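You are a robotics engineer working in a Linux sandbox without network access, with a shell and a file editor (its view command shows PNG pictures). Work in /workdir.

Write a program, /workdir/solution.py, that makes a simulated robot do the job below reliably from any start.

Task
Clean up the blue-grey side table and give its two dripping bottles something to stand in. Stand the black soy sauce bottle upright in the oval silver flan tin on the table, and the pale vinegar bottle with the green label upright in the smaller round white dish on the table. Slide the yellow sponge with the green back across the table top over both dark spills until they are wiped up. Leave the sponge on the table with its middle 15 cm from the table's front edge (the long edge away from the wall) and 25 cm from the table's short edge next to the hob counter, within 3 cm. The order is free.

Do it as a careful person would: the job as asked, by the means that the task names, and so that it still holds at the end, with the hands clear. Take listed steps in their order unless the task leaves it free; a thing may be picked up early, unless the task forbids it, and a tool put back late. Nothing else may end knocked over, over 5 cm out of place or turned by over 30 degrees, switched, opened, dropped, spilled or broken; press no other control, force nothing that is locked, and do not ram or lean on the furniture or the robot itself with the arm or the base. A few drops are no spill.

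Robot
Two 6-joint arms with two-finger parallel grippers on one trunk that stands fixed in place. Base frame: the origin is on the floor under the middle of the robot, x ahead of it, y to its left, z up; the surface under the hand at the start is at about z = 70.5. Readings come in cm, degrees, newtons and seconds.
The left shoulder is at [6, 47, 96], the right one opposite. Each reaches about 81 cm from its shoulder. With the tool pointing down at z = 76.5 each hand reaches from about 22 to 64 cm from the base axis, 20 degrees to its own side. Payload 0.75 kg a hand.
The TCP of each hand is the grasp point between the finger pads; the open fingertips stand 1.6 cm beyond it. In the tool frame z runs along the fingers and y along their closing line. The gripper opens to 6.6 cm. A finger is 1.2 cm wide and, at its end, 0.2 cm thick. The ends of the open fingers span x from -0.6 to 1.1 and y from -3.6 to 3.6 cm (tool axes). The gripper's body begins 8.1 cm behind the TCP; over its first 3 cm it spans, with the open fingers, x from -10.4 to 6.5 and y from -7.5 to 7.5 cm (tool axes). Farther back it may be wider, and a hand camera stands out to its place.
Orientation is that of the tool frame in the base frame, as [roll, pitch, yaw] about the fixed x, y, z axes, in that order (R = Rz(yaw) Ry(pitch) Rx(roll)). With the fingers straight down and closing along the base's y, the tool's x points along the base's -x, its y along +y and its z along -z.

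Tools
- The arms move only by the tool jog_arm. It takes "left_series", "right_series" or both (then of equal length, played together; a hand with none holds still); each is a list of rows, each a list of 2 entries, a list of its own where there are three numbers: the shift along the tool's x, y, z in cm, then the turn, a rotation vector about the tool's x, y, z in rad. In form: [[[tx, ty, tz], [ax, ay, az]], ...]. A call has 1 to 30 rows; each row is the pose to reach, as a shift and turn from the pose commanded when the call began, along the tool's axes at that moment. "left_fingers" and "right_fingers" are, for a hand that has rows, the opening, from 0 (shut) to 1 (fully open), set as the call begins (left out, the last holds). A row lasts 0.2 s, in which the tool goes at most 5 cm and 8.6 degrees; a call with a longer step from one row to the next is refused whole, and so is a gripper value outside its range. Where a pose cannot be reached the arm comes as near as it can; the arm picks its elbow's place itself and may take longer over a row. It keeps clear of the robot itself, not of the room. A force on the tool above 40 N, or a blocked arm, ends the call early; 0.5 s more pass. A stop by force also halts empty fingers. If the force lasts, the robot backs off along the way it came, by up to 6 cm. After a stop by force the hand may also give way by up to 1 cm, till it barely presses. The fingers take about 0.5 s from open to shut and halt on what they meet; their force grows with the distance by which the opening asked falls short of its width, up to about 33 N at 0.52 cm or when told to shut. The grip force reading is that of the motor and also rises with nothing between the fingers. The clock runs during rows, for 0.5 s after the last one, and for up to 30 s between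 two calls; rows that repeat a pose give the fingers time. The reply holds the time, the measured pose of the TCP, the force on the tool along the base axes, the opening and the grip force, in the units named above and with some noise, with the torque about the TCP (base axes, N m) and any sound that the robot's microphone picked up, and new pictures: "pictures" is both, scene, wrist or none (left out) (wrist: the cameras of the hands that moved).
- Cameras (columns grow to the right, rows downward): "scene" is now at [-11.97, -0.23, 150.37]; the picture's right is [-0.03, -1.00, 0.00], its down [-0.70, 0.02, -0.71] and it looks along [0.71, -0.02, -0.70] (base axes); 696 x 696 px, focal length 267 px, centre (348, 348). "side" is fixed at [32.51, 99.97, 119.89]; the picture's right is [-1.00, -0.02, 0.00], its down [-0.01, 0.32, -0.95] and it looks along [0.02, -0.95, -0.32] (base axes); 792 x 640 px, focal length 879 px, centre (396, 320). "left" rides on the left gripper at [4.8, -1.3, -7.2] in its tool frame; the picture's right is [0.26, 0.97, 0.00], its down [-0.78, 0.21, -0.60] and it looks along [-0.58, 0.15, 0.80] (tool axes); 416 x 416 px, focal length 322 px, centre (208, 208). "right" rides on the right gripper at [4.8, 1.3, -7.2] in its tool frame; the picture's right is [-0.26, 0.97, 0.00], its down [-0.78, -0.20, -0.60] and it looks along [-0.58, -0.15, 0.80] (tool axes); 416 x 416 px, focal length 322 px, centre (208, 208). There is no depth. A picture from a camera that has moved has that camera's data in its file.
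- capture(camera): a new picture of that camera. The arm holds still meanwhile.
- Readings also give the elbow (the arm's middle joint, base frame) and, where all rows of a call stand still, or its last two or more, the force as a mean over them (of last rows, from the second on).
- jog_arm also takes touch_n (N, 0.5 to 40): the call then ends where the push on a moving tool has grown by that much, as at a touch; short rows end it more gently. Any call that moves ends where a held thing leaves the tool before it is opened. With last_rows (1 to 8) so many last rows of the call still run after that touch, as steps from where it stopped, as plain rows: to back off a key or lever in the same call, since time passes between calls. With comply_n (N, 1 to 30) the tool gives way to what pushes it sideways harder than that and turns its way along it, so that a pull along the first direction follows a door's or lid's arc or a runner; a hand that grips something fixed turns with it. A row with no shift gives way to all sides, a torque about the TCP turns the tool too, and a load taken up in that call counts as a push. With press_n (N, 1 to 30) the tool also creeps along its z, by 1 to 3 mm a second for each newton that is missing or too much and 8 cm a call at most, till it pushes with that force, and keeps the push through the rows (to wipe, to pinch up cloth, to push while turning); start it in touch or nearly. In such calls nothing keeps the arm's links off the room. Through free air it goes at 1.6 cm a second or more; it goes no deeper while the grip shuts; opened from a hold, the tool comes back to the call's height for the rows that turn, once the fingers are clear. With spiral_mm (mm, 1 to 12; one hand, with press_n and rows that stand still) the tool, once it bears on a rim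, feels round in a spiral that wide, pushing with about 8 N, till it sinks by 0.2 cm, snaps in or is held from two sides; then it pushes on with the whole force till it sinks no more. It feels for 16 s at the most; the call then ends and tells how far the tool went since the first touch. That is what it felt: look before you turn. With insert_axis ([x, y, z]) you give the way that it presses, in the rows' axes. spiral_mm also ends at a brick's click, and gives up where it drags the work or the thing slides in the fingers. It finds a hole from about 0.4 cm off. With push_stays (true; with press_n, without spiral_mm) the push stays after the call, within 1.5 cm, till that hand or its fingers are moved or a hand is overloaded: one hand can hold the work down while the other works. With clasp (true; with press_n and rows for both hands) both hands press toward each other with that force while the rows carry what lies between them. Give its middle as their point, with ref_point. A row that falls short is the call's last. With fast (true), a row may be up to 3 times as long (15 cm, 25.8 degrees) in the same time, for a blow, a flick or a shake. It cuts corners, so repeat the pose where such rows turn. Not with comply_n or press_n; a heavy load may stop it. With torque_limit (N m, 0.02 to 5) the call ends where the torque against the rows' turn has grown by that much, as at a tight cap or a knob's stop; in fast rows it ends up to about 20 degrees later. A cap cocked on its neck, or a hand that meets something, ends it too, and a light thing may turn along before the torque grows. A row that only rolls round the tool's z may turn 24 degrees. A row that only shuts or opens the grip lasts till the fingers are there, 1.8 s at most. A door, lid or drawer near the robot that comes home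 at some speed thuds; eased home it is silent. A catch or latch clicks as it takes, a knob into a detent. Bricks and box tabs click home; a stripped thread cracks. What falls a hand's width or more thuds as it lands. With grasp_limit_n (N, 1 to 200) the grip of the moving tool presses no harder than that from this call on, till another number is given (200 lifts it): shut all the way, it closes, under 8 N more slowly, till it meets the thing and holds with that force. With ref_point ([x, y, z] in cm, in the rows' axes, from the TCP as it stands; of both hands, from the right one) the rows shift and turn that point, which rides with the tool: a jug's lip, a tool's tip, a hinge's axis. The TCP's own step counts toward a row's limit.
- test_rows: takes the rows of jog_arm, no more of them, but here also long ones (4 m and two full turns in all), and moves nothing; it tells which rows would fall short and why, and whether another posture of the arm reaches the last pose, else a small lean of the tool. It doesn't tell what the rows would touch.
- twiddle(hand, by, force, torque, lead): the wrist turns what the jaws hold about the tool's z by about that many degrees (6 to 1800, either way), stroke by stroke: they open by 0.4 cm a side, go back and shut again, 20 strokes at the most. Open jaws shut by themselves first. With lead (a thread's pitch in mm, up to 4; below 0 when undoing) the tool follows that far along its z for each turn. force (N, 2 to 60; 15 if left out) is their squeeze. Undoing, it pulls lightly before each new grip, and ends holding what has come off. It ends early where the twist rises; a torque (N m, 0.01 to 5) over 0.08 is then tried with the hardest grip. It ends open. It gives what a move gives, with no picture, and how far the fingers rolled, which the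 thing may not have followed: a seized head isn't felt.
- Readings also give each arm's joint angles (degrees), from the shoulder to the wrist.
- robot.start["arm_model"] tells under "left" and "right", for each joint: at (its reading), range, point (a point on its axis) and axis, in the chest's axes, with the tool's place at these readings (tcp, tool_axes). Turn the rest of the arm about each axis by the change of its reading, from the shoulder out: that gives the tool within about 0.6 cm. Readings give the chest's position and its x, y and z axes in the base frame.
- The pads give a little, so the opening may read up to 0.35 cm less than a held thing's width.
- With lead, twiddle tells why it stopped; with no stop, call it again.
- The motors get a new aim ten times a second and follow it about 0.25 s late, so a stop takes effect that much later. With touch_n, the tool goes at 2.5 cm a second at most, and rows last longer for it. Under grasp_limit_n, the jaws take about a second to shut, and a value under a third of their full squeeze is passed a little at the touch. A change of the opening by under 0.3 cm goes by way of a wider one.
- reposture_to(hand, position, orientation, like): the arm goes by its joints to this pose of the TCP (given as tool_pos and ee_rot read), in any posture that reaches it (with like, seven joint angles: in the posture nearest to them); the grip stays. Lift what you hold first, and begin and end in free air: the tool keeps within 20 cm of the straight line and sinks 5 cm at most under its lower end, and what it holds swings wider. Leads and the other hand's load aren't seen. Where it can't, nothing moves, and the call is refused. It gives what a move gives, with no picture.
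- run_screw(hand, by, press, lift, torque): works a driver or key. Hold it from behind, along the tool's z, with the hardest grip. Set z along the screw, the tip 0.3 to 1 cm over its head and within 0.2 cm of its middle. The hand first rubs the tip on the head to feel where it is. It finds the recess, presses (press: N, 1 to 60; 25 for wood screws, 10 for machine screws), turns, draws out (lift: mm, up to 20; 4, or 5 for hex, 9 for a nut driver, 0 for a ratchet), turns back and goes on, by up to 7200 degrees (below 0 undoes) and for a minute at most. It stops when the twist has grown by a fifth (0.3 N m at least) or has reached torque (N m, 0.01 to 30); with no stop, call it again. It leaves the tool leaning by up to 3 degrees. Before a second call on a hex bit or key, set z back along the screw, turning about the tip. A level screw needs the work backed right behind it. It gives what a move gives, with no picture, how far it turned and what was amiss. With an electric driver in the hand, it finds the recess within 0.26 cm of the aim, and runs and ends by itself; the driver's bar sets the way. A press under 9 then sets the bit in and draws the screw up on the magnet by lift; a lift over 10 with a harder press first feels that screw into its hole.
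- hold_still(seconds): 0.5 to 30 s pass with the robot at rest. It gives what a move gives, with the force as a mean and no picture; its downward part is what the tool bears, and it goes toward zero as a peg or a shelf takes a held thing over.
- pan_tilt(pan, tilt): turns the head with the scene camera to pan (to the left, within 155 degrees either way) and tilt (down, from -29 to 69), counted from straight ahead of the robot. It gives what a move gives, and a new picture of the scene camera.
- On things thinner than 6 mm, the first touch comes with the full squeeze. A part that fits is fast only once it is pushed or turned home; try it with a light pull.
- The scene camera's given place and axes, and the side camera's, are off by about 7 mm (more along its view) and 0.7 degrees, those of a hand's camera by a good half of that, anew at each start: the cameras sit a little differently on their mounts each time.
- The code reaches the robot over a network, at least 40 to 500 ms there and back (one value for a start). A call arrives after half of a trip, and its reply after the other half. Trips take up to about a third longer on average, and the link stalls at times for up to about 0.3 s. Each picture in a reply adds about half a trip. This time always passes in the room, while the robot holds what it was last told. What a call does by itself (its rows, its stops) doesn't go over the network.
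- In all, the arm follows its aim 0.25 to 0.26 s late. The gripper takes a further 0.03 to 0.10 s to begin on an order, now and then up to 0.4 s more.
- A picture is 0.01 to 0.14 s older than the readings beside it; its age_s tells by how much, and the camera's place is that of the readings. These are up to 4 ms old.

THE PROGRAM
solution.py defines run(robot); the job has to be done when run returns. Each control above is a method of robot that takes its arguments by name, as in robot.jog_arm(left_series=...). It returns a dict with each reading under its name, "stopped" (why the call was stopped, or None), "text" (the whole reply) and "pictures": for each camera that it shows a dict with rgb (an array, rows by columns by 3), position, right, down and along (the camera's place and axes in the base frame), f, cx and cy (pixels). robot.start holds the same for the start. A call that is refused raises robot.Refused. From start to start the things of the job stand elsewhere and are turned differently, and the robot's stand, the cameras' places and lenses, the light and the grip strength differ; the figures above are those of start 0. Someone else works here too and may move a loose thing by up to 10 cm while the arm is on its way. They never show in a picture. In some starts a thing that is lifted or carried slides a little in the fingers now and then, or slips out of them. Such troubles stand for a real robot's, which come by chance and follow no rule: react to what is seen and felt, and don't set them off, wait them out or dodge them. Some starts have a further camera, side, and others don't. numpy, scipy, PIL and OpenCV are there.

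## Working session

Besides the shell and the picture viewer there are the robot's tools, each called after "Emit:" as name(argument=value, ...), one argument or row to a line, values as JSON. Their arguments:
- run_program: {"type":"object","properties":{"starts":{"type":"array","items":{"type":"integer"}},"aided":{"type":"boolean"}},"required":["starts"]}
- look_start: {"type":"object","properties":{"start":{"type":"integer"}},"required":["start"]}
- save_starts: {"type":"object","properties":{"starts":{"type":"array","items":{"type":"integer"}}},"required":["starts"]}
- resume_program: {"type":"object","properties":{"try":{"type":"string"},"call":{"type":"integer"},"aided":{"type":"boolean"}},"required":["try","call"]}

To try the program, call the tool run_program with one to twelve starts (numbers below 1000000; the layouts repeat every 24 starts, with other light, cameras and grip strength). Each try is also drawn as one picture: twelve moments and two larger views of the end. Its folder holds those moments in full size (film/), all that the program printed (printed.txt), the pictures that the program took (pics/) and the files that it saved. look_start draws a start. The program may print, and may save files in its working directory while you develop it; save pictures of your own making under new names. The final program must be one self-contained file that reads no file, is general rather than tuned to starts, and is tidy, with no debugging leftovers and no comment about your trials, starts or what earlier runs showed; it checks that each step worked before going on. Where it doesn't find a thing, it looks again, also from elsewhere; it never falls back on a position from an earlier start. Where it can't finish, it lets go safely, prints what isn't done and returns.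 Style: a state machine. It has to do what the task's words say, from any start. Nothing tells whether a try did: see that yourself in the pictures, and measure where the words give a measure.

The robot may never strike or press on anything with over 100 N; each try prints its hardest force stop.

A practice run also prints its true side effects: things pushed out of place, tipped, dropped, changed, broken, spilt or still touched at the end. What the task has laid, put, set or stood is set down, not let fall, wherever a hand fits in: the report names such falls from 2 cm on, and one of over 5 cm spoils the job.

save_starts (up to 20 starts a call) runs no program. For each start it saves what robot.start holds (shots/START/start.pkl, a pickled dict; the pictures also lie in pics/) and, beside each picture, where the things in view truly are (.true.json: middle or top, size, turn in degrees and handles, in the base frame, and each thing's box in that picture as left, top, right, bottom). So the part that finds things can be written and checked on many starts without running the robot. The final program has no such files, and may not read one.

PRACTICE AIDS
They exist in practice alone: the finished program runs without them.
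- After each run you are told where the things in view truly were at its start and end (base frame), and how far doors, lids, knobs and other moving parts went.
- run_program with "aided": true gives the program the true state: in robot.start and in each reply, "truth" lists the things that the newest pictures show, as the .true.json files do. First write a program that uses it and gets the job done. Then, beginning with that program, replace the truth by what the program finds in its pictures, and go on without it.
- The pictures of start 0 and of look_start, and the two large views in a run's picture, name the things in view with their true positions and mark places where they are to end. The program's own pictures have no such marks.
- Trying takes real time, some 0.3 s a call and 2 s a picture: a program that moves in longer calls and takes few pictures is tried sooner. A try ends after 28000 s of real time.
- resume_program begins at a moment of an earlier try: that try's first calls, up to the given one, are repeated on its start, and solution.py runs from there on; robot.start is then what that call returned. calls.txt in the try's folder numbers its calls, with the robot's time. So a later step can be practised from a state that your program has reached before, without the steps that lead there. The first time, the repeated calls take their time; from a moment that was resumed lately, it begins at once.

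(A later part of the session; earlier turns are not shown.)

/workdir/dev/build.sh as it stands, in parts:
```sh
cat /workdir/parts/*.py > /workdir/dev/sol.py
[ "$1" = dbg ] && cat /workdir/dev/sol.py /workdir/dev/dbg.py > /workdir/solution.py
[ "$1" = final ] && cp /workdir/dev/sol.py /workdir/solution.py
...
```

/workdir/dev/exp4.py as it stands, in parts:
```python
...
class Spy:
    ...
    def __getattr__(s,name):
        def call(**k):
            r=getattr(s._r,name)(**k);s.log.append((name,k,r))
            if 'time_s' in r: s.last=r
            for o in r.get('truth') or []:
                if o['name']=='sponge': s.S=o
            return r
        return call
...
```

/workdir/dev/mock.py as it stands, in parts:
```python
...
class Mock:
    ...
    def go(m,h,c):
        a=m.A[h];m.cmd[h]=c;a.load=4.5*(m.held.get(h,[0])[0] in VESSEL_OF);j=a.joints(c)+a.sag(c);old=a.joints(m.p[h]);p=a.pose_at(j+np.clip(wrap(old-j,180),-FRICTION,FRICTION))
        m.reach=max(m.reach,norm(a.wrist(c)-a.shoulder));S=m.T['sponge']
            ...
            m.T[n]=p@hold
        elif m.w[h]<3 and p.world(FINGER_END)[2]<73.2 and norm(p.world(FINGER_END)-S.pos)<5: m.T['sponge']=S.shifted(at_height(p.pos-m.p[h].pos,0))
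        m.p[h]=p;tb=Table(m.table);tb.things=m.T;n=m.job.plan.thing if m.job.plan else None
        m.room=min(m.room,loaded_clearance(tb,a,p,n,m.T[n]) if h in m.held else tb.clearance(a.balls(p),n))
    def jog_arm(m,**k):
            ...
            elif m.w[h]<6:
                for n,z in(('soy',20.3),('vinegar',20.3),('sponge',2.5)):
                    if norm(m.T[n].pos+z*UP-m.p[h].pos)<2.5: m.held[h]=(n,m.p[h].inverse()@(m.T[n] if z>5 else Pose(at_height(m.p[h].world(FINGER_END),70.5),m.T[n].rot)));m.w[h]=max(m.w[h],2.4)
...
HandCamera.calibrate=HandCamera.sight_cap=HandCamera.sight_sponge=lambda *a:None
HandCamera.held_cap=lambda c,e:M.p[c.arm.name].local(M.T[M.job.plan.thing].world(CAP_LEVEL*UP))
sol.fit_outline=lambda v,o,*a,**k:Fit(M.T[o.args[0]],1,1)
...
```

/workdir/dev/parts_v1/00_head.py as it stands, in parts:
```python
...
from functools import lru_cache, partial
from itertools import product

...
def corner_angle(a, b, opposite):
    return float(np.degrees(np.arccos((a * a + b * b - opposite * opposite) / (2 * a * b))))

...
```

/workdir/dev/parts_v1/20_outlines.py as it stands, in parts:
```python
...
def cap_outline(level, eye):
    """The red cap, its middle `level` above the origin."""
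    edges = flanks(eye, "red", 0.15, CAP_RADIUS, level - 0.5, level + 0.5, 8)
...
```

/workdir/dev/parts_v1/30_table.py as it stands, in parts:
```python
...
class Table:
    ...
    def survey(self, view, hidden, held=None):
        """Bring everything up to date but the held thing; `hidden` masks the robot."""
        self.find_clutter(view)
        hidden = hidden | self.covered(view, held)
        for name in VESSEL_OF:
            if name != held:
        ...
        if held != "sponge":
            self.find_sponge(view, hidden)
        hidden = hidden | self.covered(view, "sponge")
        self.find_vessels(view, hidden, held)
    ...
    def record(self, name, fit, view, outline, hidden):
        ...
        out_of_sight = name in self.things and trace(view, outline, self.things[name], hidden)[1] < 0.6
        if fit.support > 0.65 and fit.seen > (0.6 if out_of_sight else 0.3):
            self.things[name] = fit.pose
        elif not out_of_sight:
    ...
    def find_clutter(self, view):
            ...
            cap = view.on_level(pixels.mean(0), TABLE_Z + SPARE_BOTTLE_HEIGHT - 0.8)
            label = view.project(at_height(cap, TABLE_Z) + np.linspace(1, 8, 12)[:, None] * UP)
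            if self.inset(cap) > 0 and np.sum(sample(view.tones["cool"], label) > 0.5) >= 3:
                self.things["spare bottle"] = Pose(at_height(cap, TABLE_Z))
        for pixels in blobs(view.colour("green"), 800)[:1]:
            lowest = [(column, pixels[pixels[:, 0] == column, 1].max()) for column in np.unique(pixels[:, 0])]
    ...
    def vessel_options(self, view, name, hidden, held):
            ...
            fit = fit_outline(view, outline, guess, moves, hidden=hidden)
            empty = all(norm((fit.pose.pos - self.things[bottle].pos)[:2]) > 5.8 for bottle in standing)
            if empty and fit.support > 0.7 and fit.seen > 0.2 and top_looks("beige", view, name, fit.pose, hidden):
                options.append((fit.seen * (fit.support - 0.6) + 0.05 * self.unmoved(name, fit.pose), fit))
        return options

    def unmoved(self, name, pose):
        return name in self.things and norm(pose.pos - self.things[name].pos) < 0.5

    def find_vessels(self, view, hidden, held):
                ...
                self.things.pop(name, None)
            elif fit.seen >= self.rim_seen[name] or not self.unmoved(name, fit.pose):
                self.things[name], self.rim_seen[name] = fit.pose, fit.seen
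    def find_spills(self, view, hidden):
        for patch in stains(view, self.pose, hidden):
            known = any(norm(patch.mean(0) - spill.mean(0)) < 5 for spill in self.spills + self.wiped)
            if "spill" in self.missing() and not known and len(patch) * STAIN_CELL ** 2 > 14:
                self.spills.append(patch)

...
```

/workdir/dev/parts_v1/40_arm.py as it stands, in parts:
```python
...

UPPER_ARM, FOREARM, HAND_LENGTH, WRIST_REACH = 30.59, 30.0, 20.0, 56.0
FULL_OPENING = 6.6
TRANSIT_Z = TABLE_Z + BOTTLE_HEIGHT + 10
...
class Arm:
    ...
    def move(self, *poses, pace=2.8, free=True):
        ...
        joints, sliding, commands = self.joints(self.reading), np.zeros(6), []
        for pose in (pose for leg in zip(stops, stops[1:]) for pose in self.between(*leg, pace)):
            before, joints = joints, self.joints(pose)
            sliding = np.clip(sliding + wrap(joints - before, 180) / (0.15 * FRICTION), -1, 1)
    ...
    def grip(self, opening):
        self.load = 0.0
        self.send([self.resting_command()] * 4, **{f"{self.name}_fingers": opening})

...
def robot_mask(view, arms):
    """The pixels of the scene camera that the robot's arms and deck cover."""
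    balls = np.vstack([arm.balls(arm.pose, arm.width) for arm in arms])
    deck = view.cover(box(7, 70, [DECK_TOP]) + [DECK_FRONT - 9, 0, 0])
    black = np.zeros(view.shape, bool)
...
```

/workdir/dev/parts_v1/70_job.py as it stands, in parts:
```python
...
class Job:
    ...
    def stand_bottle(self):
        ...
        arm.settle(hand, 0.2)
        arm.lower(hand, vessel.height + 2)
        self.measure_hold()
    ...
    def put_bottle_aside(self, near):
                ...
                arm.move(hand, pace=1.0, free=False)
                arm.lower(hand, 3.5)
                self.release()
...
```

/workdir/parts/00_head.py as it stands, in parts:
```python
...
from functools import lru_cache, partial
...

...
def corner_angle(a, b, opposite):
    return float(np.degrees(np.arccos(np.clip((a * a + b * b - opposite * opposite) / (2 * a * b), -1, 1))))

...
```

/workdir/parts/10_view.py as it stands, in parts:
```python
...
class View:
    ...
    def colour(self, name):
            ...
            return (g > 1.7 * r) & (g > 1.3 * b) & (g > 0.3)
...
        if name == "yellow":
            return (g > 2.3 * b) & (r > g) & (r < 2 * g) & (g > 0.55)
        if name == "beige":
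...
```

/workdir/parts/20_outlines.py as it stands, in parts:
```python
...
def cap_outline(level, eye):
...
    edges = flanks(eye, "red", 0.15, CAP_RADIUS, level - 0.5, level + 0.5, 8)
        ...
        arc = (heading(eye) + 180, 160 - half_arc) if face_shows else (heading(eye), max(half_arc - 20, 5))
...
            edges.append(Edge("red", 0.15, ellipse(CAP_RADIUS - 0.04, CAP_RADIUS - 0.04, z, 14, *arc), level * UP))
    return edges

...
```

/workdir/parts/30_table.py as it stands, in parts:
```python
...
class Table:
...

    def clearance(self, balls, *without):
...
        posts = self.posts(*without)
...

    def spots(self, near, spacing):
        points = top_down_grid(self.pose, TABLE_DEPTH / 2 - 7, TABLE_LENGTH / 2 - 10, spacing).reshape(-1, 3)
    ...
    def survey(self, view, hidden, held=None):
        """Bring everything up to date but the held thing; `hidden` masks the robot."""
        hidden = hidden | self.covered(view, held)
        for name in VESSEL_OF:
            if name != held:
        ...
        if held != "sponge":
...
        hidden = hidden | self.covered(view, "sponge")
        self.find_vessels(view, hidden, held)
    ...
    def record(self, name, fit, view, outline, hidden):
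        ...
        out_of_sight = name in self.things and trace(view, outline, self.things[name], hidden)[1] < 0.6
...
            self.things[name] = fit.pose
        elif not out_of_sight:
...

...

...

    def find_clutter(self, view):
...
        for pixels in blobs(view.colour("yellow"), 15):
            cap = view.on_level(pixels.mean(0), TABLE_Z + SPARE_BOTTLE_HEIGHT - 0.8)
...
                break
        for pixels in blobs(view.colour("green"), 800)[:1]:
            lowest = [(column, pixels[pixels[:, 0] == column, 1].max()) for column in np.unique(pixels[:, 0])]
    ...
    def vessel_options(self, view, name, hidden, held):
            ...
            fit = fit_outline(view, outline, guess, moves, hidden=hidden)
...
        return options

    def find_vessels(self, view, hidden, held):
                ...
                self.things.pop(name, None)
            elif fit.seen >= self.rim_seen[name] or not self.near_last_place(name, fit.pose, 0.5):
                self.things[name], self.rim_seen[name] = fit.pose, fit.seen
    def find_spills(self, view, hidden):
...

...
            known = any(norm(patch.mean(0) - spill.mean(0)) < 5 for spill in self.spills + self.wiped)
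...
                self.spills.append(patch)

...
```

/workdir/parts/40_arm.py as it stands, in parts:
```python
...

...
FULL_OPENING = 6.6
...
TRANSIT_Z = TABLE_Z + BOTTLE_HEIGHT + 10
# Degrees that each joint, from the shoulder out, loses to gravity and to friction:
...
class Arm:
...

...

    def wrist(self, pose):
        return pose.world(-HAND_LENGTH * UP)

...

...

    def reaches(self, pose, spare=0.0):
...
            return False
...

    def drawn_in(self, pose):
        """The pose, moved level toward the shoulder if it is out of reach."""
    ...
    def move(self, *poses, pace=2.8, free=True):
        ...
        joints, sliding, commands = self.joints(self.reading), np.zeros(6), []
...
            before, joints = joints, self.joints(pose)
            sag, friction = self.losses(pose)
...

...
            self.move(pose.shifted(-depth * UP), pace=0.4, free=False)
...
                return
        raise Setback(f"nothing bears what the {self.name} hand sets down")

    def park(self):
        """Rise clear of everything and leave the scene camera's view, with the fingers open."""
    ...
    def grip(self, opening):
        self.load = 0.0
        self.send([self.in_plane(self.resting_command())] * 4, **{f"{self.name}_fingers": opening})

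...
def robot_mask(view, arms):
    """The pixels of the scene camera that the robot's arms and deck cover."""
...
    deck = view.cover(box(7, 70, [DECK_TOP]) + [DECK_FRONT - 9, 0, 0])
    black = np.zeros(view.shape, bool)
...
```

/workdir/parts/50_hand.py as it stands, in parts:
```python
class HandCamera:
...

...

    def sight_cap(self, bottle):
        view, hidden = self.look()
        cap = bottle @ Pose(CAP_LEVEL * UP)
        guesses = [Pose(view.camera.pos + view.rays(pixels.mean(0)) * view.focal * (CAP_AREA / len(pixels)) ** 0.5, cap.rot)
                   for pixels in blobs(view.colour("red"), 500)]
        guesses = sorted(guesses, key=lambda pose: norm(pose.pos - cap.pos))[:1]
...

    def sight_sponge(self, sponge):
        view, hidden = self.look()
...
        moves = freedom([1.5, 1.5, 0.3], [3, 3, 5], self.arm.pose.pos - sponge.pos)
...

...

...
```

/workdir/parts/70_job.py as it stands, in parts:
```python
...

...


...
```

```bash
cd /workdir/dev; cat > e2.py <<'E'
from ed import sub
import re
def cut(path,a,b,new):
    s=open(path).read();i=s.index(a);j=s.index(b,i) if b else len(s);open(path,'w').write(s[:i]+new+s[j:])
P='/workdir/parts/'
# ---- head
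sub('np.arccos((a * a + b * b - opposite * opposite) / (2 * a * b))','np.arccos(np.clip((a * a + b * b - opposite * opposite) / (2 * a * b), -1, 1))')
# ---- outlines
sub('''    """The red cap, its middle `level` above the origin."""''','''    """The red cap, its middle `level` above the origin. Its top looks pale at a flat angle and is then left out."""''')
sub('''        edges.append(Edge("red", 0.15, ellipse(CAP_RADIUS - 0.04, CAP_RADIUS - 0.04, z, 14, *arc), level * UP))
''','''        if side < 0 or not 60 < lean_of(unit(eye - z * UP)) < 88:
            edges.append(Edge("red", 0.15, ellipse(CAP_RADIUS - 0.04, CAP_RADIUS - 0.04, z, 14, *arc), level * UP))
''')
# ---- table
cut(P+'30_table.py','    def clearance(self','    def spots(','''    def clearance(self, balls, *without):
        """The least gap between the balls and the things on the table."""
        posts = self.posts(*without)
        across, over = norm(balls[:, None, :2] - posts[:, :2]) - posts[:, 3], balls[:, 2:3] - posts[:, 2]
        return np.min(np.hypot(np.maximum(across, 0), np.maximum(over, 0)) - balls[:, 3:], initial=np.inf)

''')
sub('''        self.find_clutter(view)
        hidden = hidden | self.covered(view, held)
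''','''        hidden = hidden | self.covered(view, held)
''')
sub('''            self.find_sponge(view, hidden)
''','''            self.find_sponge(view, hidden | self.covered(view, "caddy"))
''')
sub('''        if fit.support > 0.65 and fit.seen > (0.6 if out_of_sight else 0.3):
''','''        if fit.support > 0.65 and fit.seen > (0.6 if out_of_sight else 0.3) and self.believable(name, fit):
''')
sub('''    def find_clutter(self, view):
''','''    def near_last_place(self, name, pose, distance):
        return name in self.things and norm(pose.pos - self.things[name].pos) < distance

    def believable(self, name, fit):
        """Far from its last place, a thing has to be seen plainly."""
        return name not in self.things or self.near_last_place(name, fit.pose, 14) or min(fit.seen, fit.support) > 0.85

    def find_clutter(self, view):
        """The spare bottle and the caddy, which only have to be kept clear of."""
''')
sub('''            label = view.project(at_height(cap, TABLE_Z) + np.linspace(1, 8, 12)[:, None] * UP)
            if self.inset(cap) > 0 and np.sum(sample(view.tones["cool"], label) > 0.5) >= 3:
                self.things["spare bottle"] = Pose(at_height(cap, TABLE_Z))
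''','''            bottle = Pose(at_height(cap, TABLE_Z))
            body = view.cover(*bodies_of("spare bottle", bottle))
            cap_sized = len(pixels) < 2.5 * CAP_AREA * view.scale(cap) ** 2
            if self.inset(cap) > 0 and cap_sized and np.sum(view.tones["cool"][body] > 0.5) >= 12:
                self.things["spare bottle"] = bottle
                break
''')
sub('''            empty = all(norm((fit.pose.pos - self.things[bottle].pos)[:2]) > 5.8 for bottle in standing)
            if empty and fit.support > 0.7 and fit.seen > 0.2 and top_looks("beige", view, name, fit.pose, hidden):
                options.append((fit.seen * (fit.support - 0.6) + 0.05 * self.unmoved(name, fit.pose), fit))
        return options

    def unmoved(self, name, pose):
        return name in self.things and norm(pose.pos - self.things[name].pos) < 0.5
''','''            inside = [bottle for bottle in standing if self.near_last_place(bottle, fit.pose, 5.8)]
            possible = all(VESSEL_OF[bottle] == name and fit.seen > 0.35 for bottle in inside) and self.believable(name, fit)
            if possible and fit.support > 0.7 and fit.seen > 0.2 and top_looks("beige", view, name, fit.pose, hidden):
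                options.append((fit.seen * (fit.support - 0.6) + 0.05 * self.near_last_place(name, fit.pose, 0.5), fit))
        return options
''')
sub('not self.unmoved(name, fit.pose):','not self.near_last_place(name, fit.pose, 0.5):')
sub('''        for patch in stains(view, self.pose, hidden):
            known = any(norm(patch.mean(0) - spill.mean(0)) < 5 for spill in self.spills + self.wiped)
            if "spill" in self.missing() and not known and len(patch) * STAIN_CELL ** 2 > 14:
''','''        def blueness(patch):
            return np.median(sample(view.rgb, view.project(patch))[:, 2])

        for patch in sorted(stains(view, self.pose, hidden), key=blueness):
            known = any(norm(patch.mean(0) - spill.mean(0)) < 5 for spill in self.spills + self.wiped)
            if "spill" in self.missing() and not known and 14 < len(patch) * STAIN_CELL ** 2 < 90 and blueness(patch) < 0.35:
''')
# ---- arm
sub('''UPPER_ARM, FOREARM, HAND_LENGTH, WRIST_REACH = 30.59, 30.0, 20.0, 56.0
''','''UPPER_ARM, FOREARM, HAND_LENGTH = 30.59, 30.0, 20.0
EASY_REACH, WRIST_REACH = 51.0, 56.0
''')
sub('''    def wrist(self, pose):
''','''    def in_plane(self, pose):
        """The nearest pose with the fingers in the arm's plane; any other would spin a nearly straight wrist."""
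        across, fingers = turn(self.bearing(pose.pos) * UP)[:, 1], pose.rot[:, 2]
        return Pose(pose.pos, turn(np.degrees(np.arcsin(across @ fingers)) * unit(np.cross(across, fingers))) @ pose.rot)

    def wrist(self, pose):
''')
cut(P+'40_arm.py','    def reaches(self','    def drawn_in','''    def stretch(self, pose):
        return norm(self.wrist(pose) - self.shoulder)

    def reaches(self, pose, spare=0.0):
        """Whether the arm can take a pose, and clears the robot's deck in it."""
        _, lift, _, _, bend, _ = self.joints(pose)
        if not (14 < self.stretch(pose) < WRIST_REACH - spare and lift < 78 and abs(bend) < 118):
            return False
        x, _, z, radius = self.balls(pose.shifted(-self.error.pos)).T
        return np.all(np.hypot(np.maximum(x - DECK_FRONT, 0), np.maximum(z - DECK_TOP, 0)) > radius + 0.3)

''')
sub('''        for pose in (pose for leg in zip(stops, stops[1:]) for pose in self.between(*leg, pace)):
''','''        for pose in (self.in_plane(pose) for leg in zip(stops, stops[1:]) for pose in self.between(*leg, pace)):
''')
cut(P+'40_arm.py','    def lower(self','    def park(','''    def lower(self, pose, expected):
        """Go down from a pose in small steps until the hand stalls because it is borne."""
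        for depth in np.arange(0.8, expected + 3, 0.8):
            before = self.pose.pos[2]
            self.move(pose.shifted(-depth * UP), pace=0.4, free=False)
            sunk = pose.pos[2] - self.pose.pos[2]
            if before - self.pose.pos[2] < 0.3 and depth - sunk > (0.55 if sunk > expected - 0.7 else 1.5):
                return
        raise Setback(f"nothing bears what the {self.name} hand sets down")

''')
sub('self.send([self.resting_command()] * 4,','self.send([self.in_plane(self.resting_command())] * 4,')
sub('''    balls = np.vstack([arm.balls(arm.pose, arm.width) for arm in arms])
''','''    upper_arms = [np.insert(np.linspace(arm.shoulder, arm.elbow(arm.pose), 6), 3, 6, 1) for arm in arms]
    balls = np.vstack(upper_arms + [arm.balls(arm.pose, arm.width) for arm in arms])
''')
# ---- hand camera
cut(P+'50_hand.py','    def sight_cap(',None,'''    def cap_freedom(self, shift):
        """A cap's outline shows its place and how it leans sideways."""
        outward = turn(self.arm.bearing(self.arm.pose.pos) * UP)[:, 0]
        return np.vstack([freedom([shift] * 3), [0, 0, 0, *(4 * outward)]])

    def sight_cap(self, bottle):
        view, hidden = self.look()
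        cap = bottle @ Pose(CAP_LEVEL * UP)
        guesses = [Pose(view.camera.pos + view.rays(pixels.mean(0)) * view.focal * (CAP_AREA / len(pixels)) ** 0.5, cap.rot)
                   for pixels in blobs(view.colour("red"), 500)]
        guesses = sorted(guesses, key=lambda pose: norm(pose.pos - cap.pos))[:1]
        self.sight(view, hidden, partial(cap_outline, 0), cap, guesses, self.cap_freedom(1.5))

    def sight_sponge(self, sponge):
        view, hidden = self.look()
        places = [Pose(point, sponge.rot) for point in top_down_grid(sponge, 4, 4, 1).reshape(-1, 3)]
        green = view.colour("greenish") & ~hidden
        pad = box(SPONGE_LENGTH / 2, SPONGE_WIDTH / 2, [SPONGE_PAD_LEVEL, SPONGE_HEIGHT])
        places.sort(key=lambda pose: np.sum(0.5 - green[view.cover(pose.world(pad)) & ~hidden]))
        moves = freedom([1.5, 1.5, 0.3], [3, 3, 5], self.arm.pose.pos - sponge.pos)
        self.sight(view, hidden, sponge_outline, sponge, places[:4], moves)
        self.arm.error = Pose(self.arm.error.pos)

    def sponge_under_fingers(self):
        view, hidden = self.look()
        between = view.cover(self.arm.pose.world(FINGER_END) + ellipse(1.2, 1.2, 0.4, 12)) & ~hidden
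        return between.any() and view.colour("greenish")[between].mean() > 0.6

    def held_cap(self, expected):
        """Where the held cap is in the tool frame."""
        view, hidden = self.look()
        fit = fit_outline(view, partial(cap_outline, 0), self.arm.pose @ expected, self.cap_freedom(0.5),
                          45, (16, 10, 6, 3), hidden, 3)
        if fit.support < 0.5 or fit.seen < 0.2:
            raise Setback("the hand's camera does not show the cap between the fingers")
        return self.arm.pose.local(fit.pose.pos)


''')
sub('''        if name == "yellow":
''','''        if name == "greenish":
            return (g > 1.2 * r) & (g > 1.2 * b)
        if name == "yellow":
''')
sub('''FULL_OPENING = 6.6
''','''FULL_OPENING = 6.6
PAD, FINGER_END = np.array([0.35, 0.0, -0.3]), np.array([0.8, 0.0, 1.6])
''')
E
python e2.py
cat > ../parts/60_plan.py <<'E'
# ---------------------------------------------------------------- planning

Plan = namedtuple("Plan", "thing arm pitch goal")

MARGINS = (2.5, 1.3, 0.2)
CARRY_HEIGHT, NECK_LEVEL, NECK_WIDTH = 4.5, 20.3, 2.5
STAND_OFF = Pose(np.array([2.4, 0.0, -8.6]))
SPONGE_IN_VIEW = np.array([-3.5, 0.0, 10.0])
# The turning points of the strokes over a spill: outward from the shoulder, and across.
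STROKES = ((2.4, 4.5), (2.4, -4.5), (0.8, 4.5), (-0.8, -4.5), (-2.4, 4.5), (-2.4, -4.5), (0.0, 4.5))
TACK_SLOPE, TACK_LENGTH = 1.5, 4.0


def first(options):
    return next(filter(None, options), None)


def facing(arm, point):
    return Pose(point, turn(arm.bearing(point) * UP))


def along(points, spacing=2.0):
    """Points closely spaced along a path."""
    return np.vstack([np.linspace(a, b, int(norm(b - a) / spacing) + 2) for a, b in zip(points, points[1:])])


def find_route(table, start, goal, clearance, margin, leg=lambda start, end: [end]):
    """The points on the table through which a thing gets round the others to a goal, or None."""
    @lru_cache(None)
    def free(x, y):
        return clearance(np.array([x, y, TABLE_Z])) > needed

    if clearance(goal) < 0:
        return None
    needed = min(margin, max(clearance(start), 0) - 0.8, clearance(goal) - 0.8)
    for stops in [[goal]] + [[via, goal] for via in table.spots([start, goal], 4)[:70]]:
        route = [point for a, b in zip([start] + stops, stops) for point in leg(a, b)]
        if all(free(round(x), round(y)) for x, y, _ in along([start] + route)):
            return route
    return None


def neck_grasp(arm, bottle, pitch):
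    neck = bottle.world(NECK_LEVEL * UP)
    return Pose(neck, hand_rotation(arm.bearing(neck), pitch)) @ Pose(-PAD)


def bottle_route(table, plan, goal, margin):
    def clearance(point):
        bottle = Pose(point + CARRY_HEIGHT * UP)
        hand = neck_grasp(plan.arm, bottle, plan.pitch)
        if not plan.arm.reaches(hand, -3):
            return -np.inf
        return table.clearance(np.vstack([plan.arm.balls(hand, NECK_WIDTH), posts_of(plan.thing, bottle)]), plan.thing)

    return find_route(table, at_height(table.things[plan.thing].pos, TABLE_Z), goal, clearance, margin)


class Sliding:
    """The ways in which the sponge can be slid from where it lies, under two spread fingertips."""

    def __init__(self, table, plan):
        self.table, self.arm, self.pitch = table, plan.arm, plan.pitch
        self.start = table.things["sponge"].pos
        self.turned = facing(self.arm, self.start).inverse() @ table.things["sponge"]
        chord = 1 / np.max(np.abs(self.turned.rot[1, :2]) / [SPONGE_LENGTH, SPONGE_WIDTH])
        self.spread = float(np.clip(chord - 3.2, 3.4, 5.0))

    def sponge(self, point):
        return facing(self.arm, point) @ self.turned

    def hand(self, point, tool_point=FINGER_END):
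        """The steepest hand in easy reach that has a point of its frame on the back of the sponge."""
        back, lever = point + SPONGE_HEIGHT * UP, tool_point + HAND_LENGTH * UP
        span = back - self.arm.shoulder
        pitch = lean_of(unit(span)) - 90 + corner_angle(norm(span), norm(lever), EASY_REACH) - heading(lever[[2, 0]])
        return Pose(back, hand_rotation(self.arm.bearing(back), np.clip(pitch, 32, self.pitch))) @ Pose(-tool_point)

    def clearance(self, point):
        hand = self.hand(point)
        if self.table.inset(point) < 4.5 or not self.arm.reaches(hand, -3):
            return -np.inf
        sponge = posts_of("sponge", self.sponge(point)) - [0, 0, SPONGE_HEIGHT / 2, 0]
        return self.table.clearance(np.vstack([self.arm.balls(hand, self.spread), sponge]), "sponge")

    def tacks(self, start, end):
        """A zigzag that stays near the fingertips' line; pushed square to it, the sponge could roll over."""
        frame = facing(self.arm, (start + end) / 2)
        outward, across, _ = (end - start) @ frame.rot
        excess = max(abs(outward) - abs(across) / TACK_SLOPE, 0) / 2
        tack = frame.rot @ [np.copysign(excess, outward), -np.copysign(excess * TACK_SLOPE, across), 0]
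        count = int(norm(tack) / TACK_LENGTH + 0.6)
        return [start + ((k + 0.5) * (end - start) + side * tack) / count for k in range(count) for side in (-0.5, 0.5)] + [end]

    def route(self, goal, margin):
        return find_route(self.table, self.start, goal, self.clearance, margin, self.tacks)

    def wiping(self, spill, margin):
        """The route to a spill and to and fro over all of it, or None. Strokes are cut short where room lacks."""
        frame, strokes = facing(self.arm, spill.mean(0)), []
        for outward, across in STROKES:
            points = (frame.world([a * outward, b * across, 0]) for a in (1, 0.5, 0) for b in np.linspace(1, -0.2, 9))
            strokes += islice((point for point in points if self.clearance(point) > margin), 1)
        if len(strokes) < 4 or norm(spill[:, None] - along(strokes, 0.5)).min(1).max() > SPONGE_WIDTH / 2 - 0.3:
            return None
        route = self.route(strokes[0], margin)
        return route and route + strokes[1:]


class Planner:
    """Finds steps that are in reach, keep a margin from everything else and stay in the scene camera's view."""

    def __init__(self, arms, view, margin):
        self.arms, self.view, self.margin = arms, view, margin

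    def allows(self, table, plan, poses):
        return (all(plan.arm.reaches(pose, self.margin - MARGINS[0]) for pose in poses)
                and all(table.clearance(plan.arm.balls(pose), plan.thing) > self.margin for pose in poses))

    def step(self, table, name, goal):
        return self.sponge_step(table) if name == "sponge" else self.bottle_step(table, name, goal)

    def first_step(self, table, jobs):
        """The first step of an order in which all the jobs can be done."""
        for job in jobs:
            plan, rest = self.step(table, job, table.goal(job)), [other for other in jobs if other != job]
            if plan and (not rest or self.first_step(table.imagine(job, plan.goal), rest)):
                return plan
        return None

    def room_making_step(self, table, jobs):
        """Moving a bottle to a free spot, after which all the jobs can be done."""
        moves = [(norm(spot - table.things[name].pos), name, spot) for name in jobs if name in VESSEL_OF
                 for spot in table.free_spots(name, table.things[name].pos, 8)[:20]]
        for _, name, spot in sorted(moves, key=lambda move: move[0]):
            plan = self.bottle_step(table, name, spot)
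            if plan and self.first_step(table.imagine(name, spot), jobs):
                return plan
        return None

    def bottle_step(self, table, name, goal):
        def awkwardness(plan):
            hands = (neck_grasp(plan.arm, Pose(point + CARRY_HEIGHT * UP), plan.pitch) for point in (bottle.pos, goal))
            stretch = max(map(plan.arm.stretch, hands))
            return max(stretch - EASY_REACH, 0) + stretch / 50 + abs(plan.pitch - 45) / 15

        bottle = table.things[name]
        plans = [Plan(name, arm, pitch, goal) for arm, pitch in product(self.arms, (55, 48, 40, 32, 25, 18, 10))]
        for plan in sorted(plans, key=awkwardness):
            grasp, release = (neck_grasp(plan.arm, pose, plan.pitch) for pose in (bottle, Pose(goal)))
            lifted, hover = grasp.shifted(CARRY_HEIGHT * UP), release.shifted(CARRY_HEIGHT * UP)
            if (self.allows(table, plan, [hover, lifted, grasp @ STAND_OFF, grasp, release])
                    and self.in_sight(table, plan, hover) and bottle_route(table, plan, goal, self.margin)):
                return plan
        return None

    def in_sight(self, table, plan, hover):
        """Whether the scene camera sees enough of a bottle held over its vessel, and of the rim."""
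        name, arm, _, goal = plan
        if not table.seat_at(goal) or self.margin == MARGINS[-1]:
            return True
        view, vessel, balls = self.view, VESSEL_OF[name], arm.balls(hover, NECK_WIDTH)
        bottle = Pose(goal + CARRY_HEIGHT * UP)
        hidden = view.cover_balls(balls[:, :3], balls[:, 3]) | table.screened(view, name, goal)
        _, bottle_seen = trace(view, partial(bottle_outline, name), bottle, hidden)
        hidden |= table.imagine(name, bottle.pos).covered(view, name)
        _, rim_seen = trace(view, partial(vessel_outline, vessel), table.things[vessel], hidden)
        return bottle_seen > 0.5 and rim_seen > 0.3

    def sponge_step(self, table):
        arm = min(self.arms, key=lambda arm: norm(table.mark - arm.shoulder))
        for pitch in (90, 75, 60, 45):
            plan = Plan("sponge", arm, pitch, table.mark)
            sliding = Sliding(table, plan)
            if (self.allows(table, plan, [sliding.hand(sliding.start), sliding.hand(sliding.start, SPONGE_IN_VIEW)])
                    and all(sliding.wiping(spill, self.margin) for spill in table.spills)
                    and sliding.route(table.mark, self.margin)):
                return plan
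        return None


def next_step(table, arms, view, jobs):
    """The next step of the order with the widest margin that lets all the jobs be done, else one of them."""
    planners = [Planner(arms, view, margin) for margin in MARGINS]
    for planner in planners:
        plan = planner.first_step(table, jobs)
        if not plan and planner is not planners[0]:
            plan = planner.room_making_step(table, jobs)
        if plan:
            return first(wider.step(table, plan.thing, plan.goal) for wider in planners)
    return first(next_step(table, arms, view, [job]) for job in jobs) if len(jobs) > 1 else None


def uncovering_step(table, arms, view, name):
    """Moving a bottle well aside, since what is missing may stand behind it."""
    place = table.things[name].pos
    spots = [spot for spot in table.free_spots(name, place, 4) if abs(spot[1] - place[1]) > 9 and spot[0] < place[0] + 4]
    return first(Planner(arms, view, MARGINS[1]).bottle_step(table, name, spot) for spot in spots[:12])


E
cat > e3.py <<'E'
from ed import sub
def cut(path,a,b,new):
    s=open(path).read();i=s.index(a);j=s.index(b,i) if b else len(s);open(path,'w').write(s[:i]+new+s[j:])
J='/workdir/parts/70_job.py'
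sub('from itertools import product','from itertools import islice, product')
cut(J,'TRIES_PER_THING,','class Job','''TRIES_PER_THING, WIPING_ROUNDS, SETBACK_LIMIT = 7, 4, 20
SEARCH_PANS = (0, 12, -12)
BOTTLE_WEIGHT, SPONGE_PRESS = 4.5, 1.1


class State(Enum):
    LOOK = auto()
    FIND_TABLE = auto()
    SEARCH = auto()
    CHOOSE = auto()
    PRESS_SPONGE = auto()
    WIPE = auto()
    PLACE_SPONGE = auto()
    TAKE_BOTTLE = auto()
    CARRY_BOTTLE = auto()
    STAND_BOTTLE = auto()
    RECOVER = auto()
    LET_GO = auto()
    DONE = auto()


''')
cut(J,'        self.hold = None  #','    def report','''        self.hold = None  # the held bottle's pose in the tool frame
        self.searched = False
        self.tries = Counter()

    def run(self):
        state, setbacks = State.LOOK, 0
        while state is not State.DONE:
            try:
                state = getattr(self, state.name.lower())()
            except (Setback, self.robot.Refused) as setback:
                print(f"{state.name}: {setback}")
                setbacks += 1
                if self.hold is not None:
                    state = State.LET_GO if state is State.RECOVER else State.RECOVER
                else:
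                    state = State.DONE if state is State.LOOK and setbacks > SETBACK_LIMIT else State.LOOK
        self.report()

''')
cut(J,'    def look(self)','    # ---- the bottles','''    def look(self):
        for arm in self.arms:
            arm.park()
        hidden = self.scene()
        if self.table is None:
            pose = locate_table(self.view, hidden)
            if pose is None:
                return State.FIND_TABLE
            self.table = Table(pose)
        self.table.find_clutter(self.view)
        self.table.survey(self.view, hidden)
        return State.SEARCH if self.table.missing() and not self.searched else State.CHOOSE

    def find_table(self):
        if self.tries[State.FIND_TABLE] == len(SEARCH_PANS):
            return State.DONE
        self.tries[State.FIND_TABLE] += 1
        self.robot.pan_tilt(pan=SEARCH_PANS[self.tries[State.FIND_TABLE] - 1], tilt=52)
        return State.LOOK

    def search(self):
        """Look from elsewhere, with the hands' cameras, for what the scene camera does not show."""
        self.searched = True
        for arm in reversed(self.arms):
            for inward in (55, 25):
                if set(self.table.missing()) - {"spill"}:
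                    arm.move(arm.raised(inward, 36))
                    self.table.add_missing(*self.cameras[arm].look(shrink=2))
            arm.park()
        return State.LOOK if self.table.missing() else State.CHOOSE

    def choose(self):
        table = self.table
        jobs = [job for job in table.jobs() if job in table.things and self.tries[job] < TRIES_PER_THING]
        if "sponge" in jobs and table.sponge_at_mark() and not self.wiping_due():
            jobs.remove("sponge")
        self.plan = next_step(table, self.arms, self.view, [job for job in jobs if table.goal(job) is not None])
        if self.plan is None and table.missing():
            self.plan = first(uncovering_step(table, self.arms, self.view, job)
                              for job in jobs if job in VESSEL_OF and self.tries[job] < 2)
        if self.plan is None:
            return State.DONE
        self.tries[self.plan.thing] += 1
        self.searched = False
        return State.PRESS_SPONGE if self.plan.thing == "sponge" else State.TAKE_BOTTLE

    def approach(self, viewpoint):
        """Bring the hand to where its camera sees the thing, as long as everything stays where it was."""
        arm, before = self.plan.arm, dict(self.table.things)
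        for pose in (arm.drawn_in(above(viewpoint)), viewpoint):
            arm.move(pose)
            hidden = self.scene()
            self.table.survey(self.view, hidden)
            now = self.table.things
            moved = [name for name in now.keys() & before.keys() if norm(now[name].pos - before[name].pos) > 1.5]
            if moved:
                raise Setback(f"no longer where it was: {', '.join(moved)}")
            self.table.things = dict(before)

    # ---- the sponge

    def wiping_due(self):
        return bool(self.table.spills) and self.tries[State.WIPE] < WIPING_ROUNDS

    def press_sponge(self):
        """Set the spread fingertips on the sponge's back."""
        arm, sliding = self.plan.arm, Sliding(self.table, self.plan)
        self.approach(sliding.hand(sliding.start, SPONGE_IN_VIEW))
        self.cameras[arm].sight_sponge(self.table.things["sponge"])
        arm.grip(sliding.spread / FULL_OPENING)
        arm.settle(sliding.hand(sliding.start).shifted(1.2 * UP), 0.3)
        self.slide(sliding, [sliding.start])
        return State.WIPE if self.wiping_due() else State.PLACE_SPONGE

    def slide(self, sliding, route):
        if route is None:
            raise Setback("there is no room to slide the sponge")
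        self.plan.arm.move(*(sliding.hand(point).shifted(-SPONGE_PRESS * UP) for point in route), pace=1.3, free=False)
        self.table.things["sponge"] = sliding.sponge(route[-1])
        if not self.cameras[self.plan.arm].sponge_under_fingers():
            raise Setback("the sponge is not under the fingertips")

    def slide_to(self, *goals):
        """Slide the sponge to the first of the goals that it can get to."""
        sliding = Sliding(self.table, self.plan)
        self.slide(sliding, first(sliding.route(goal, margin) for goal in goals for margin in MARGINS))

    def wipe(self):
        """Wipe over the spills, then slide the sponge aside and see whether they are gone."""
        table = self.table
        for spill in sorted(table.spills, key=lambda spill: -norm(spill.mean(0) - table.mark)):
            sliding = Sliding(table, self.plan)
            self.slide(sliding, first(sliding.wiping(spill, margin) for margin in MARGINS))
        self.tries[State.WIPE] += 1
        self.slide_to(table.pose.world(MARK + [2.5, 5, 0]), table.mark)
        hidden = self.scene()
        table.inspect_spills(self.view, hidden)
        return State.WIPE if self.wiping_due() else State.PLACE_SPONGE

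    def place_sponge(self):
        arm, mark = self.plan.arm, self.table.mark
        self.slide_to(mark)
        lag = mark - at_height(arm.pose.world(FINGER_END), TABLE_Z)
        if norm(lag) > 0.4:
            self.slide_to(mark + lag)
        arm.move(arm.pose.shifted(4 * UP), pace=0.8)
        return State.LOOK

''')
cut(J,'    def take_bottle','        self.hold = arm.pose.inverse() @ bottle','''    def holding(self):
        return self.plan.arm.squeeze > 4 and self.plan.arm.width > 1.5

    def check_hold(self):
        if not self.holding():
            raise Setback(f"the {self.plan.thing} bottle is not in the fingers")

    def take_bottle(self):
        arm, bottle = self.plan.arm, self.table.things[self.plan.thing]
        camera, neck, grasp = self.cameras[arm], bottle.world(NECK_LEVEL * UP), neck_grasp(arm, bottle, self.plan.pitch)
        self.approach(grasp @ STAND_OFF)
        camera.sight_cap(bottle)
        hand = arm.straightened(grasp, neck)
        arm.move(hand @ Pose(-5.5 * UP), hand, pace=1.2)
        camera.sight_cap(bottle)
        arm.settle(arm.straightened(grasp, neck), 0.25)
''')
cut(J,'    def carry_to','    def carry_bottle','''    def carry_to(self, goal):
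        route = first(bottle_route(self.table, self.plan, goal, margin) for margin in (4, *MARGINS))
        if route:
            self.plan.arm.move(*(self.upright_at(point + CARRY_HEIGHT * UP) for point in route), pace=1.5)
        return bool(route)

''')
sub('arm.lower(hand, vessel.height + 2)','arm.lower(hand, vessel.height + 0.4 - vessel.seat)')
sub('arm.lower(hand, 3.5)','arm.lower(hand, 1.5)')
cut(J,'    def recover(self)','def run(robot)','''    def recover(self):
        """Put a bottle that is still held down on a free spot, so that everything can be seen afresh."""
        arm, place = self.plan.arm, self.plan.arm.pose.world(self.hold.pos)
        if not (arm.load and self.holding()):
            self.release()
            return State.LOOK
        arm.move(arm.pose.shifted((TABLE_Z + CARRY_HEIGHT - place[2]) * UP), pace=1.0)
        self.table.things[self.plan.thing] = arm.pose @ self.hold
        self.put_bottle_aside(at_height(place, TABLE_Z))
        return State.LOOK

    def let_go(self):
        """The last resort: set the held bottle down right where it is."""
        arm = self.plan.arm
        try:
            arm.lower(arm.pose, arm.pose.world(self.hold.pos)[2] - TABLE_Z)
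        finally:
            self.release()
        return State.LOOK


''')
E
python e3.py; sh build.sh
cat > t22.py <<'E'
from common import *
import time
for i,s,T,pic,tv,hid in cases():
    e=np.array([float(sys.argv[1]) if len(sys.argv)>1 else 0,0,0])
    v=View(pic);tb=Table(T['table'].shifted(e));tb.things={n:T[n].shifted(e) for n in('soy','vinegar','tin','dish','sponge')}
    c=tb.pose.pos;tb.things['caddy']=Pose(c+[17,35,0]);tb.things['spare bottle']=Pose(c+[7,-30,0])
    tb.spills=[c+d+ellipse(3.6,3.6,0) for d in([-23,25,0],[-24,11,0])];A=arms_of(s)
    out=[f"{i}"];t0=time.time()
    for k in range(7):
        jobs=tb.jobs()
        if not jobs: break
        p=next_step(tb,A,v,jobs)
        if not p: out.append('FAIL');break
        m=[m for m in MARGINS if Planner(A,v,m).step(tb,p.thing,p.goal)][:1]
        st=max(p.arm.stretch(neck_grasp(p.arm,Pose(q+4.5*UP),p.pitch)) for q in(p.goal,tb.things[p.thing].pos)) if p.thing!='sponge' else 0
        out.append(f"{p.thing[:3]} {p.arm.name[0]}{p.pitch} {st:.0f}"+('' if m==[2.5] else str(m))+('' if norm(p.goal-tb.goal(p.thing))<.1 else ' aside'))
        tb.things[p.thing]=Pose(p.goal,tb.things[p.thing].rot)
        if p.thing=='sponge': tb.wiped,tb.spills=tb.spills,[]
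    print(*out,'%.1fs'%(time.time()-t0),sep=' | ')
E
python t22.py; python t22.py -2 | grep -E '\[|FAIL|aside'
```

```text
0 | spo l90 0 | soy r25 50 | vin r40 50 | 0.3s
1 | spo l60 0 | soy r18 51 | vin r48 44 | 0.5s
2 | spo l90 0 | soy l40 51 | vin r48 40 | 0.5s
3 | spo l75 0 | soy l25 50 | vin r48 49 | 0.4s
4 | spo l90 0 | soy l48 50 | vin r40 51 | 0.3s
5 | soy r48 48 | spo l90 0 | vin r48 49 | 0.5s
6 | spo l60 0 | soy l32 50 | vin r48 45 | 0.5s
7 | spo l90 0 | soy r40 49 | vin r48 29 | 0.3s
8 | spo l75 0 | soy l18 51 | vin r48 47 | 0.4s
9 | spo l60 0 | soy r10 52 | vin r48 48 | 0.7s
10 | soy l18 51 | spo l90 0 | vin r48 42 | 0.5s
11 | spo l90 0[1.3] | soy r32 50 | vin r40 51 | 1.4s
12 | soy r18 51 | spo l90 0 | vin r48 43 | 0.5s
13 | spo l60 0 | soy r40 49 | vin r48 45 | 0.8s
14 | spo l75 0 | soy r25 51 | vin r48 46 | 0.4s
15 | spo l75 0 | soy r40 51 | vin r48 50 | 0.5s
16 | soy r32 50 | spo l90 0 | vin r18 51 | 0.5s
17 | spo l75 0 | soy l18 51 | vin r48 34 | 0.4s
18 | soy l32 49 | spo l90 0 | vin r48 41 | 0.5s
19 | spo l75 0 | soy r48 51 | vin r48 39 | 0.4s
11 | spo l90 0[1.3] | soy r40 51 | vin r40 50 | 1.5s
```

```bash
cd /workdir/dev; cat > e4.py <<'E'
from ed import sub
sub('''    def record(self, name, fit''','''    def add_missing(self, view, hidden):
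        """Take from another camera's view those missing things that it shows plainly."""
        other = Table(self.pose)
        other.things = {name: pose for name, pose in self.things.items() if name in ("caddy", "spare bottle")}
        other.survey(view, hidden)
        for name in other.things.keys() & self.missing():
            if other.rim_seen.get(name, 1) > 0.6:
                self.things[name] = other.things[name]

    def record(self, name, fit''')
sub('''        """The things that still have to be handled."""
        sponge = [] if self.spills_wiped() and self.sponge_at_mark() else ["sponge"]
        return sponge + [bottle for bottle in VESSEL_OF if not self.placed(bottle)]
''','''        """The things that still have to be handled; a bottle that crowds the spills comes first."""
        sponge = [] if self.spills_wiped() and self.sponge_at_mark() else ["sponge"]
        return sorted(sponge + [name for name in VESSEL_OF if not self.placed(name)], key=self.crowds_spills, reverse=True)

    def crowds_spills(self, name):
        if name == "sponge" or name not in self.things or self.goal(name) is None or not self.spills:
            return False
        now, later = (norm(np.vstack(self.spills) - point).min() for point in (self.things[name].pos, self.goal(name)))
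        return now < min(later, 16)
''')
E
python e4.py; sh build.sh; python t22.py
python - <<'E'
s=open('/workdir/dev/mock.py').read()
s=s.replace("j=a.joints(c)+a.sag(c);","sg,fr=a.losses(c);sg=sg-a.extra_sag;fr=fr-a.extra_friction;j=a.joints(c)+sg;").replace("-FRICTION,FRICTION","-fr,fr")
s=s.replace("elif m.w[h]<3 and p.world(FINGER_END)[2]<73.2 and norm(p.world(FINGER_END)-S.pos)<5: m.T['sponge']=S.shifted(at_height(p.pos-m.p[h].pos,0))","elif p.world(FINGER_END)[2]<73.2 and norm(p.world(FINGER_END)-S.pos)<5: m.T['sponge']=S.shifted(at_height(p.world(FINGER_END)-m.p[h].world(FINGER_END),0));m.rub+=1")
s=s.replace("loaded_clearance(tb,a,p,n,m.T[n]) if h in m.held else tb.clearance(a.balls(p),n)","tb.clearance(np.vstack([a.balls(p,m.w[h]),posts_of(n,m.T[n])]) if h in m.held else a.balls(p,m.w[h]),n)")
s=s.replace(",('sponge',2.5))",")").replace("HandCamera.held_cap=","HandCamera.sponge_under_fingers=lambda c:True;Table.find_clutter=lambda *a:None\nHandCamera.held_cap=")
open('/workdir/dev/mock.py','w').write(s)
s=open('/workdir/dev/dbg.py').read()
s=s.replace("j.plan.state.name,j.plan.thing,j.plan.arm.name,round(pitch_of(j.plan.grasp)),j.plan.goal,j.plan.side","j.plan.thing,j.plan.arm.name,j.plan.pitch,j.plan.goal")
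s=s.replace("            if 'time_s' in r: s.last=r\n","            if 'time_s' in r: s.last=r\n            if 'out of reach' in r['text']: print('   !!',len(s.log)-1,[l[60:] for l in r['text'].split('\\n') if 'out of reach' in l])\n")
s=s.replace("    wrapm(Job,'measure_hold'","    wrapm(Job,'slide',lambda j,*a:print('      true sponge',[(o['centre'],o['top_z']) for o in R.last.get('truth') or [] if o['name']=='sponge']))\n    wrapm(Job,'measure_hold'")
open('/workdir/dev/dbg.py','w').write(s)
E
python mock.py | grep -v "job is done"
```

```text
0 | spo l90 0 | soy r25 50 | vin r40 50 | 0.3s
1 | soy r18 51 | spo l90 0 | vin r48 44 | 0.3s
2 | soy l40 51 | spo l90 0 | vin r48 40 | 0.3s
3 | soy l25 50 | spo l90 0 | vin r48 49 | 0.4s
4 | spo l90 0 | soy l48 50 | vin r40 51 | 0.3s
5 | soy r48 48 | spo l90 0 | vin r48 49 | 0.4s
6 | soy l32 50 | spo l90 0 | vin r48 45 | 0.3s
7 | soy r40 49 | spo l90 0 | vin r48 29 | 0.3s
8 | soy l18 51 | spo l90 0 | vin r48 47 | 0.4s
9 | soy r10 52 | spo l90 0 | vin r48 48 | 0.4s
10 | soy l18 51 | spo l90 0 | vin r48 42 | 0.4s
11 | spo l90 0[1.3] | soy r32 50 | vin r40 51 | 1.4s
12 | soy r18 51 | spo l90 0 | vin r48 43 | 0.4s
13 | soy r40 49 | spo l90 0 | vin r48 45 | 0.3s
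14 | soy r25 51 | spo l90 0 | vin r48 46 | 0.3s
15 | soy r40 51 | spo l90 0 | vin r48 50 | 0.4s
16 | soy r32 50 | spo l90 0 | vin r18 51 | 0.4s
17 | soy l18 51 | spo l90 0 | vin r48 34 | 0.4s
18 | soy l32 49 | spo l90 0 | vin r48 41 | 0.4s
19 | soy r48 51 | spo l90 0 | vin r48 39 | 0.4s
0 () sim 134 calls 45 room -1.3 reach 53.1 cpu 1.1 {'sponge': 1, 'soy': 1, 'vinegar': 1}
1 () sim 132 calls 45 room -1.3 reach 57.0 cpu 1.1 {'soy': 1, 'sponge': 1, 'vinegar': 1}
2 () sim 130 calls 45 room -1.3 reach 57.1 cpu 1.1 {'soy': 1, 'sponge': 1, 'vinegar': 1}
3 () sim 136 calls 46 room -1.3 reach 57.1 cpu 1.3 {'soy': 1, 'sponge': 1, 'vinegar': 1}
4 () sim 133 calls 45 room -1.3 reach 55.6 cpu 1.2 {'sponge': 1, 'soy': 1, 'vinegar': 1}
5 () sim 132 calls 45 room -1.3 reach 57.1 cpu 1.2 {'soy': 1, 'sponge': 1, 'vinegar': 1}
6 () sim 134 calls 45 room -1.3 reach 53.6 cpu 1.2 {'soy': 1, 'sponge': 1, 'vinegar': 1}
7 () sim 129 calls 45 room -1.3 reach 57.1 cpu 1.1 {'soy': 1, 'sponge': 1, 'vinegar': 1}
8 () sim 134 calls 45 room -1.3 reach 58.1 cpu 1.2 {'soy': 1, 'sponge': 1, 'vinegar': 1}
9 () sim 134 calls 45 room -1.3 reach 57.0 cpu 1.2 {'soy': 1, 'sponge': 1, 'vinegar': 1}
10 () sim 136 calls 45 room -1.3 reach 57.1 cpu 1.2 {'soy': 1, 'sponge': 1, 'vinegar': 1}
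11 () sim 135 calls 46 room -1.3 reach 57.0 cpu 2.1 {'sponge': 1, 'soy': 1, 'vinegar': 1}
12 () sim 135 calls 45 room -1.3 reach 56.6 cpu 1.2 {'soy': 1, 'sponge': 1, 'vinegar': 1}
13 () sim 132 calls 45 room -1.3 reach 57.1 cpu 1.2 {'soy': 1, 'sponge': 1, 'vinegar': 1}
14 () sim 131 calls 45 room -1.3 reach 57.1 cpu 1.2 {'soy': 1, 'sponge': 1, 'vinegar': 1}
15 () sim 133 calls 45 room -1.3 reach 56.7 cpu 1.3 {'soy': 1, 'sponge': 1, 'vinegar': 1}
16 () sim 136 calls 45 room -1.3 reach 56.9 cpu 1.3 {'soy': 1, 'sponge': 1, 'vinegar': 1}
17 () sim 131 calls 45 room -1.3 reach 55.3 cpu 1.2 {'soy': 1, 'sponge': 1, 'vinegar': 1}
18 () sim 132 calls 45 room -1.3 reach 56.2 cpu 1.2 {'soy': 1, 'sponge': 1, 'vinegar': 1}
19 () sim 133 calls 46 room -1.3 reach 53.7 cpu 1.2 {'soy': 1, 'sponge': 1, 'vinegar': 1}
```

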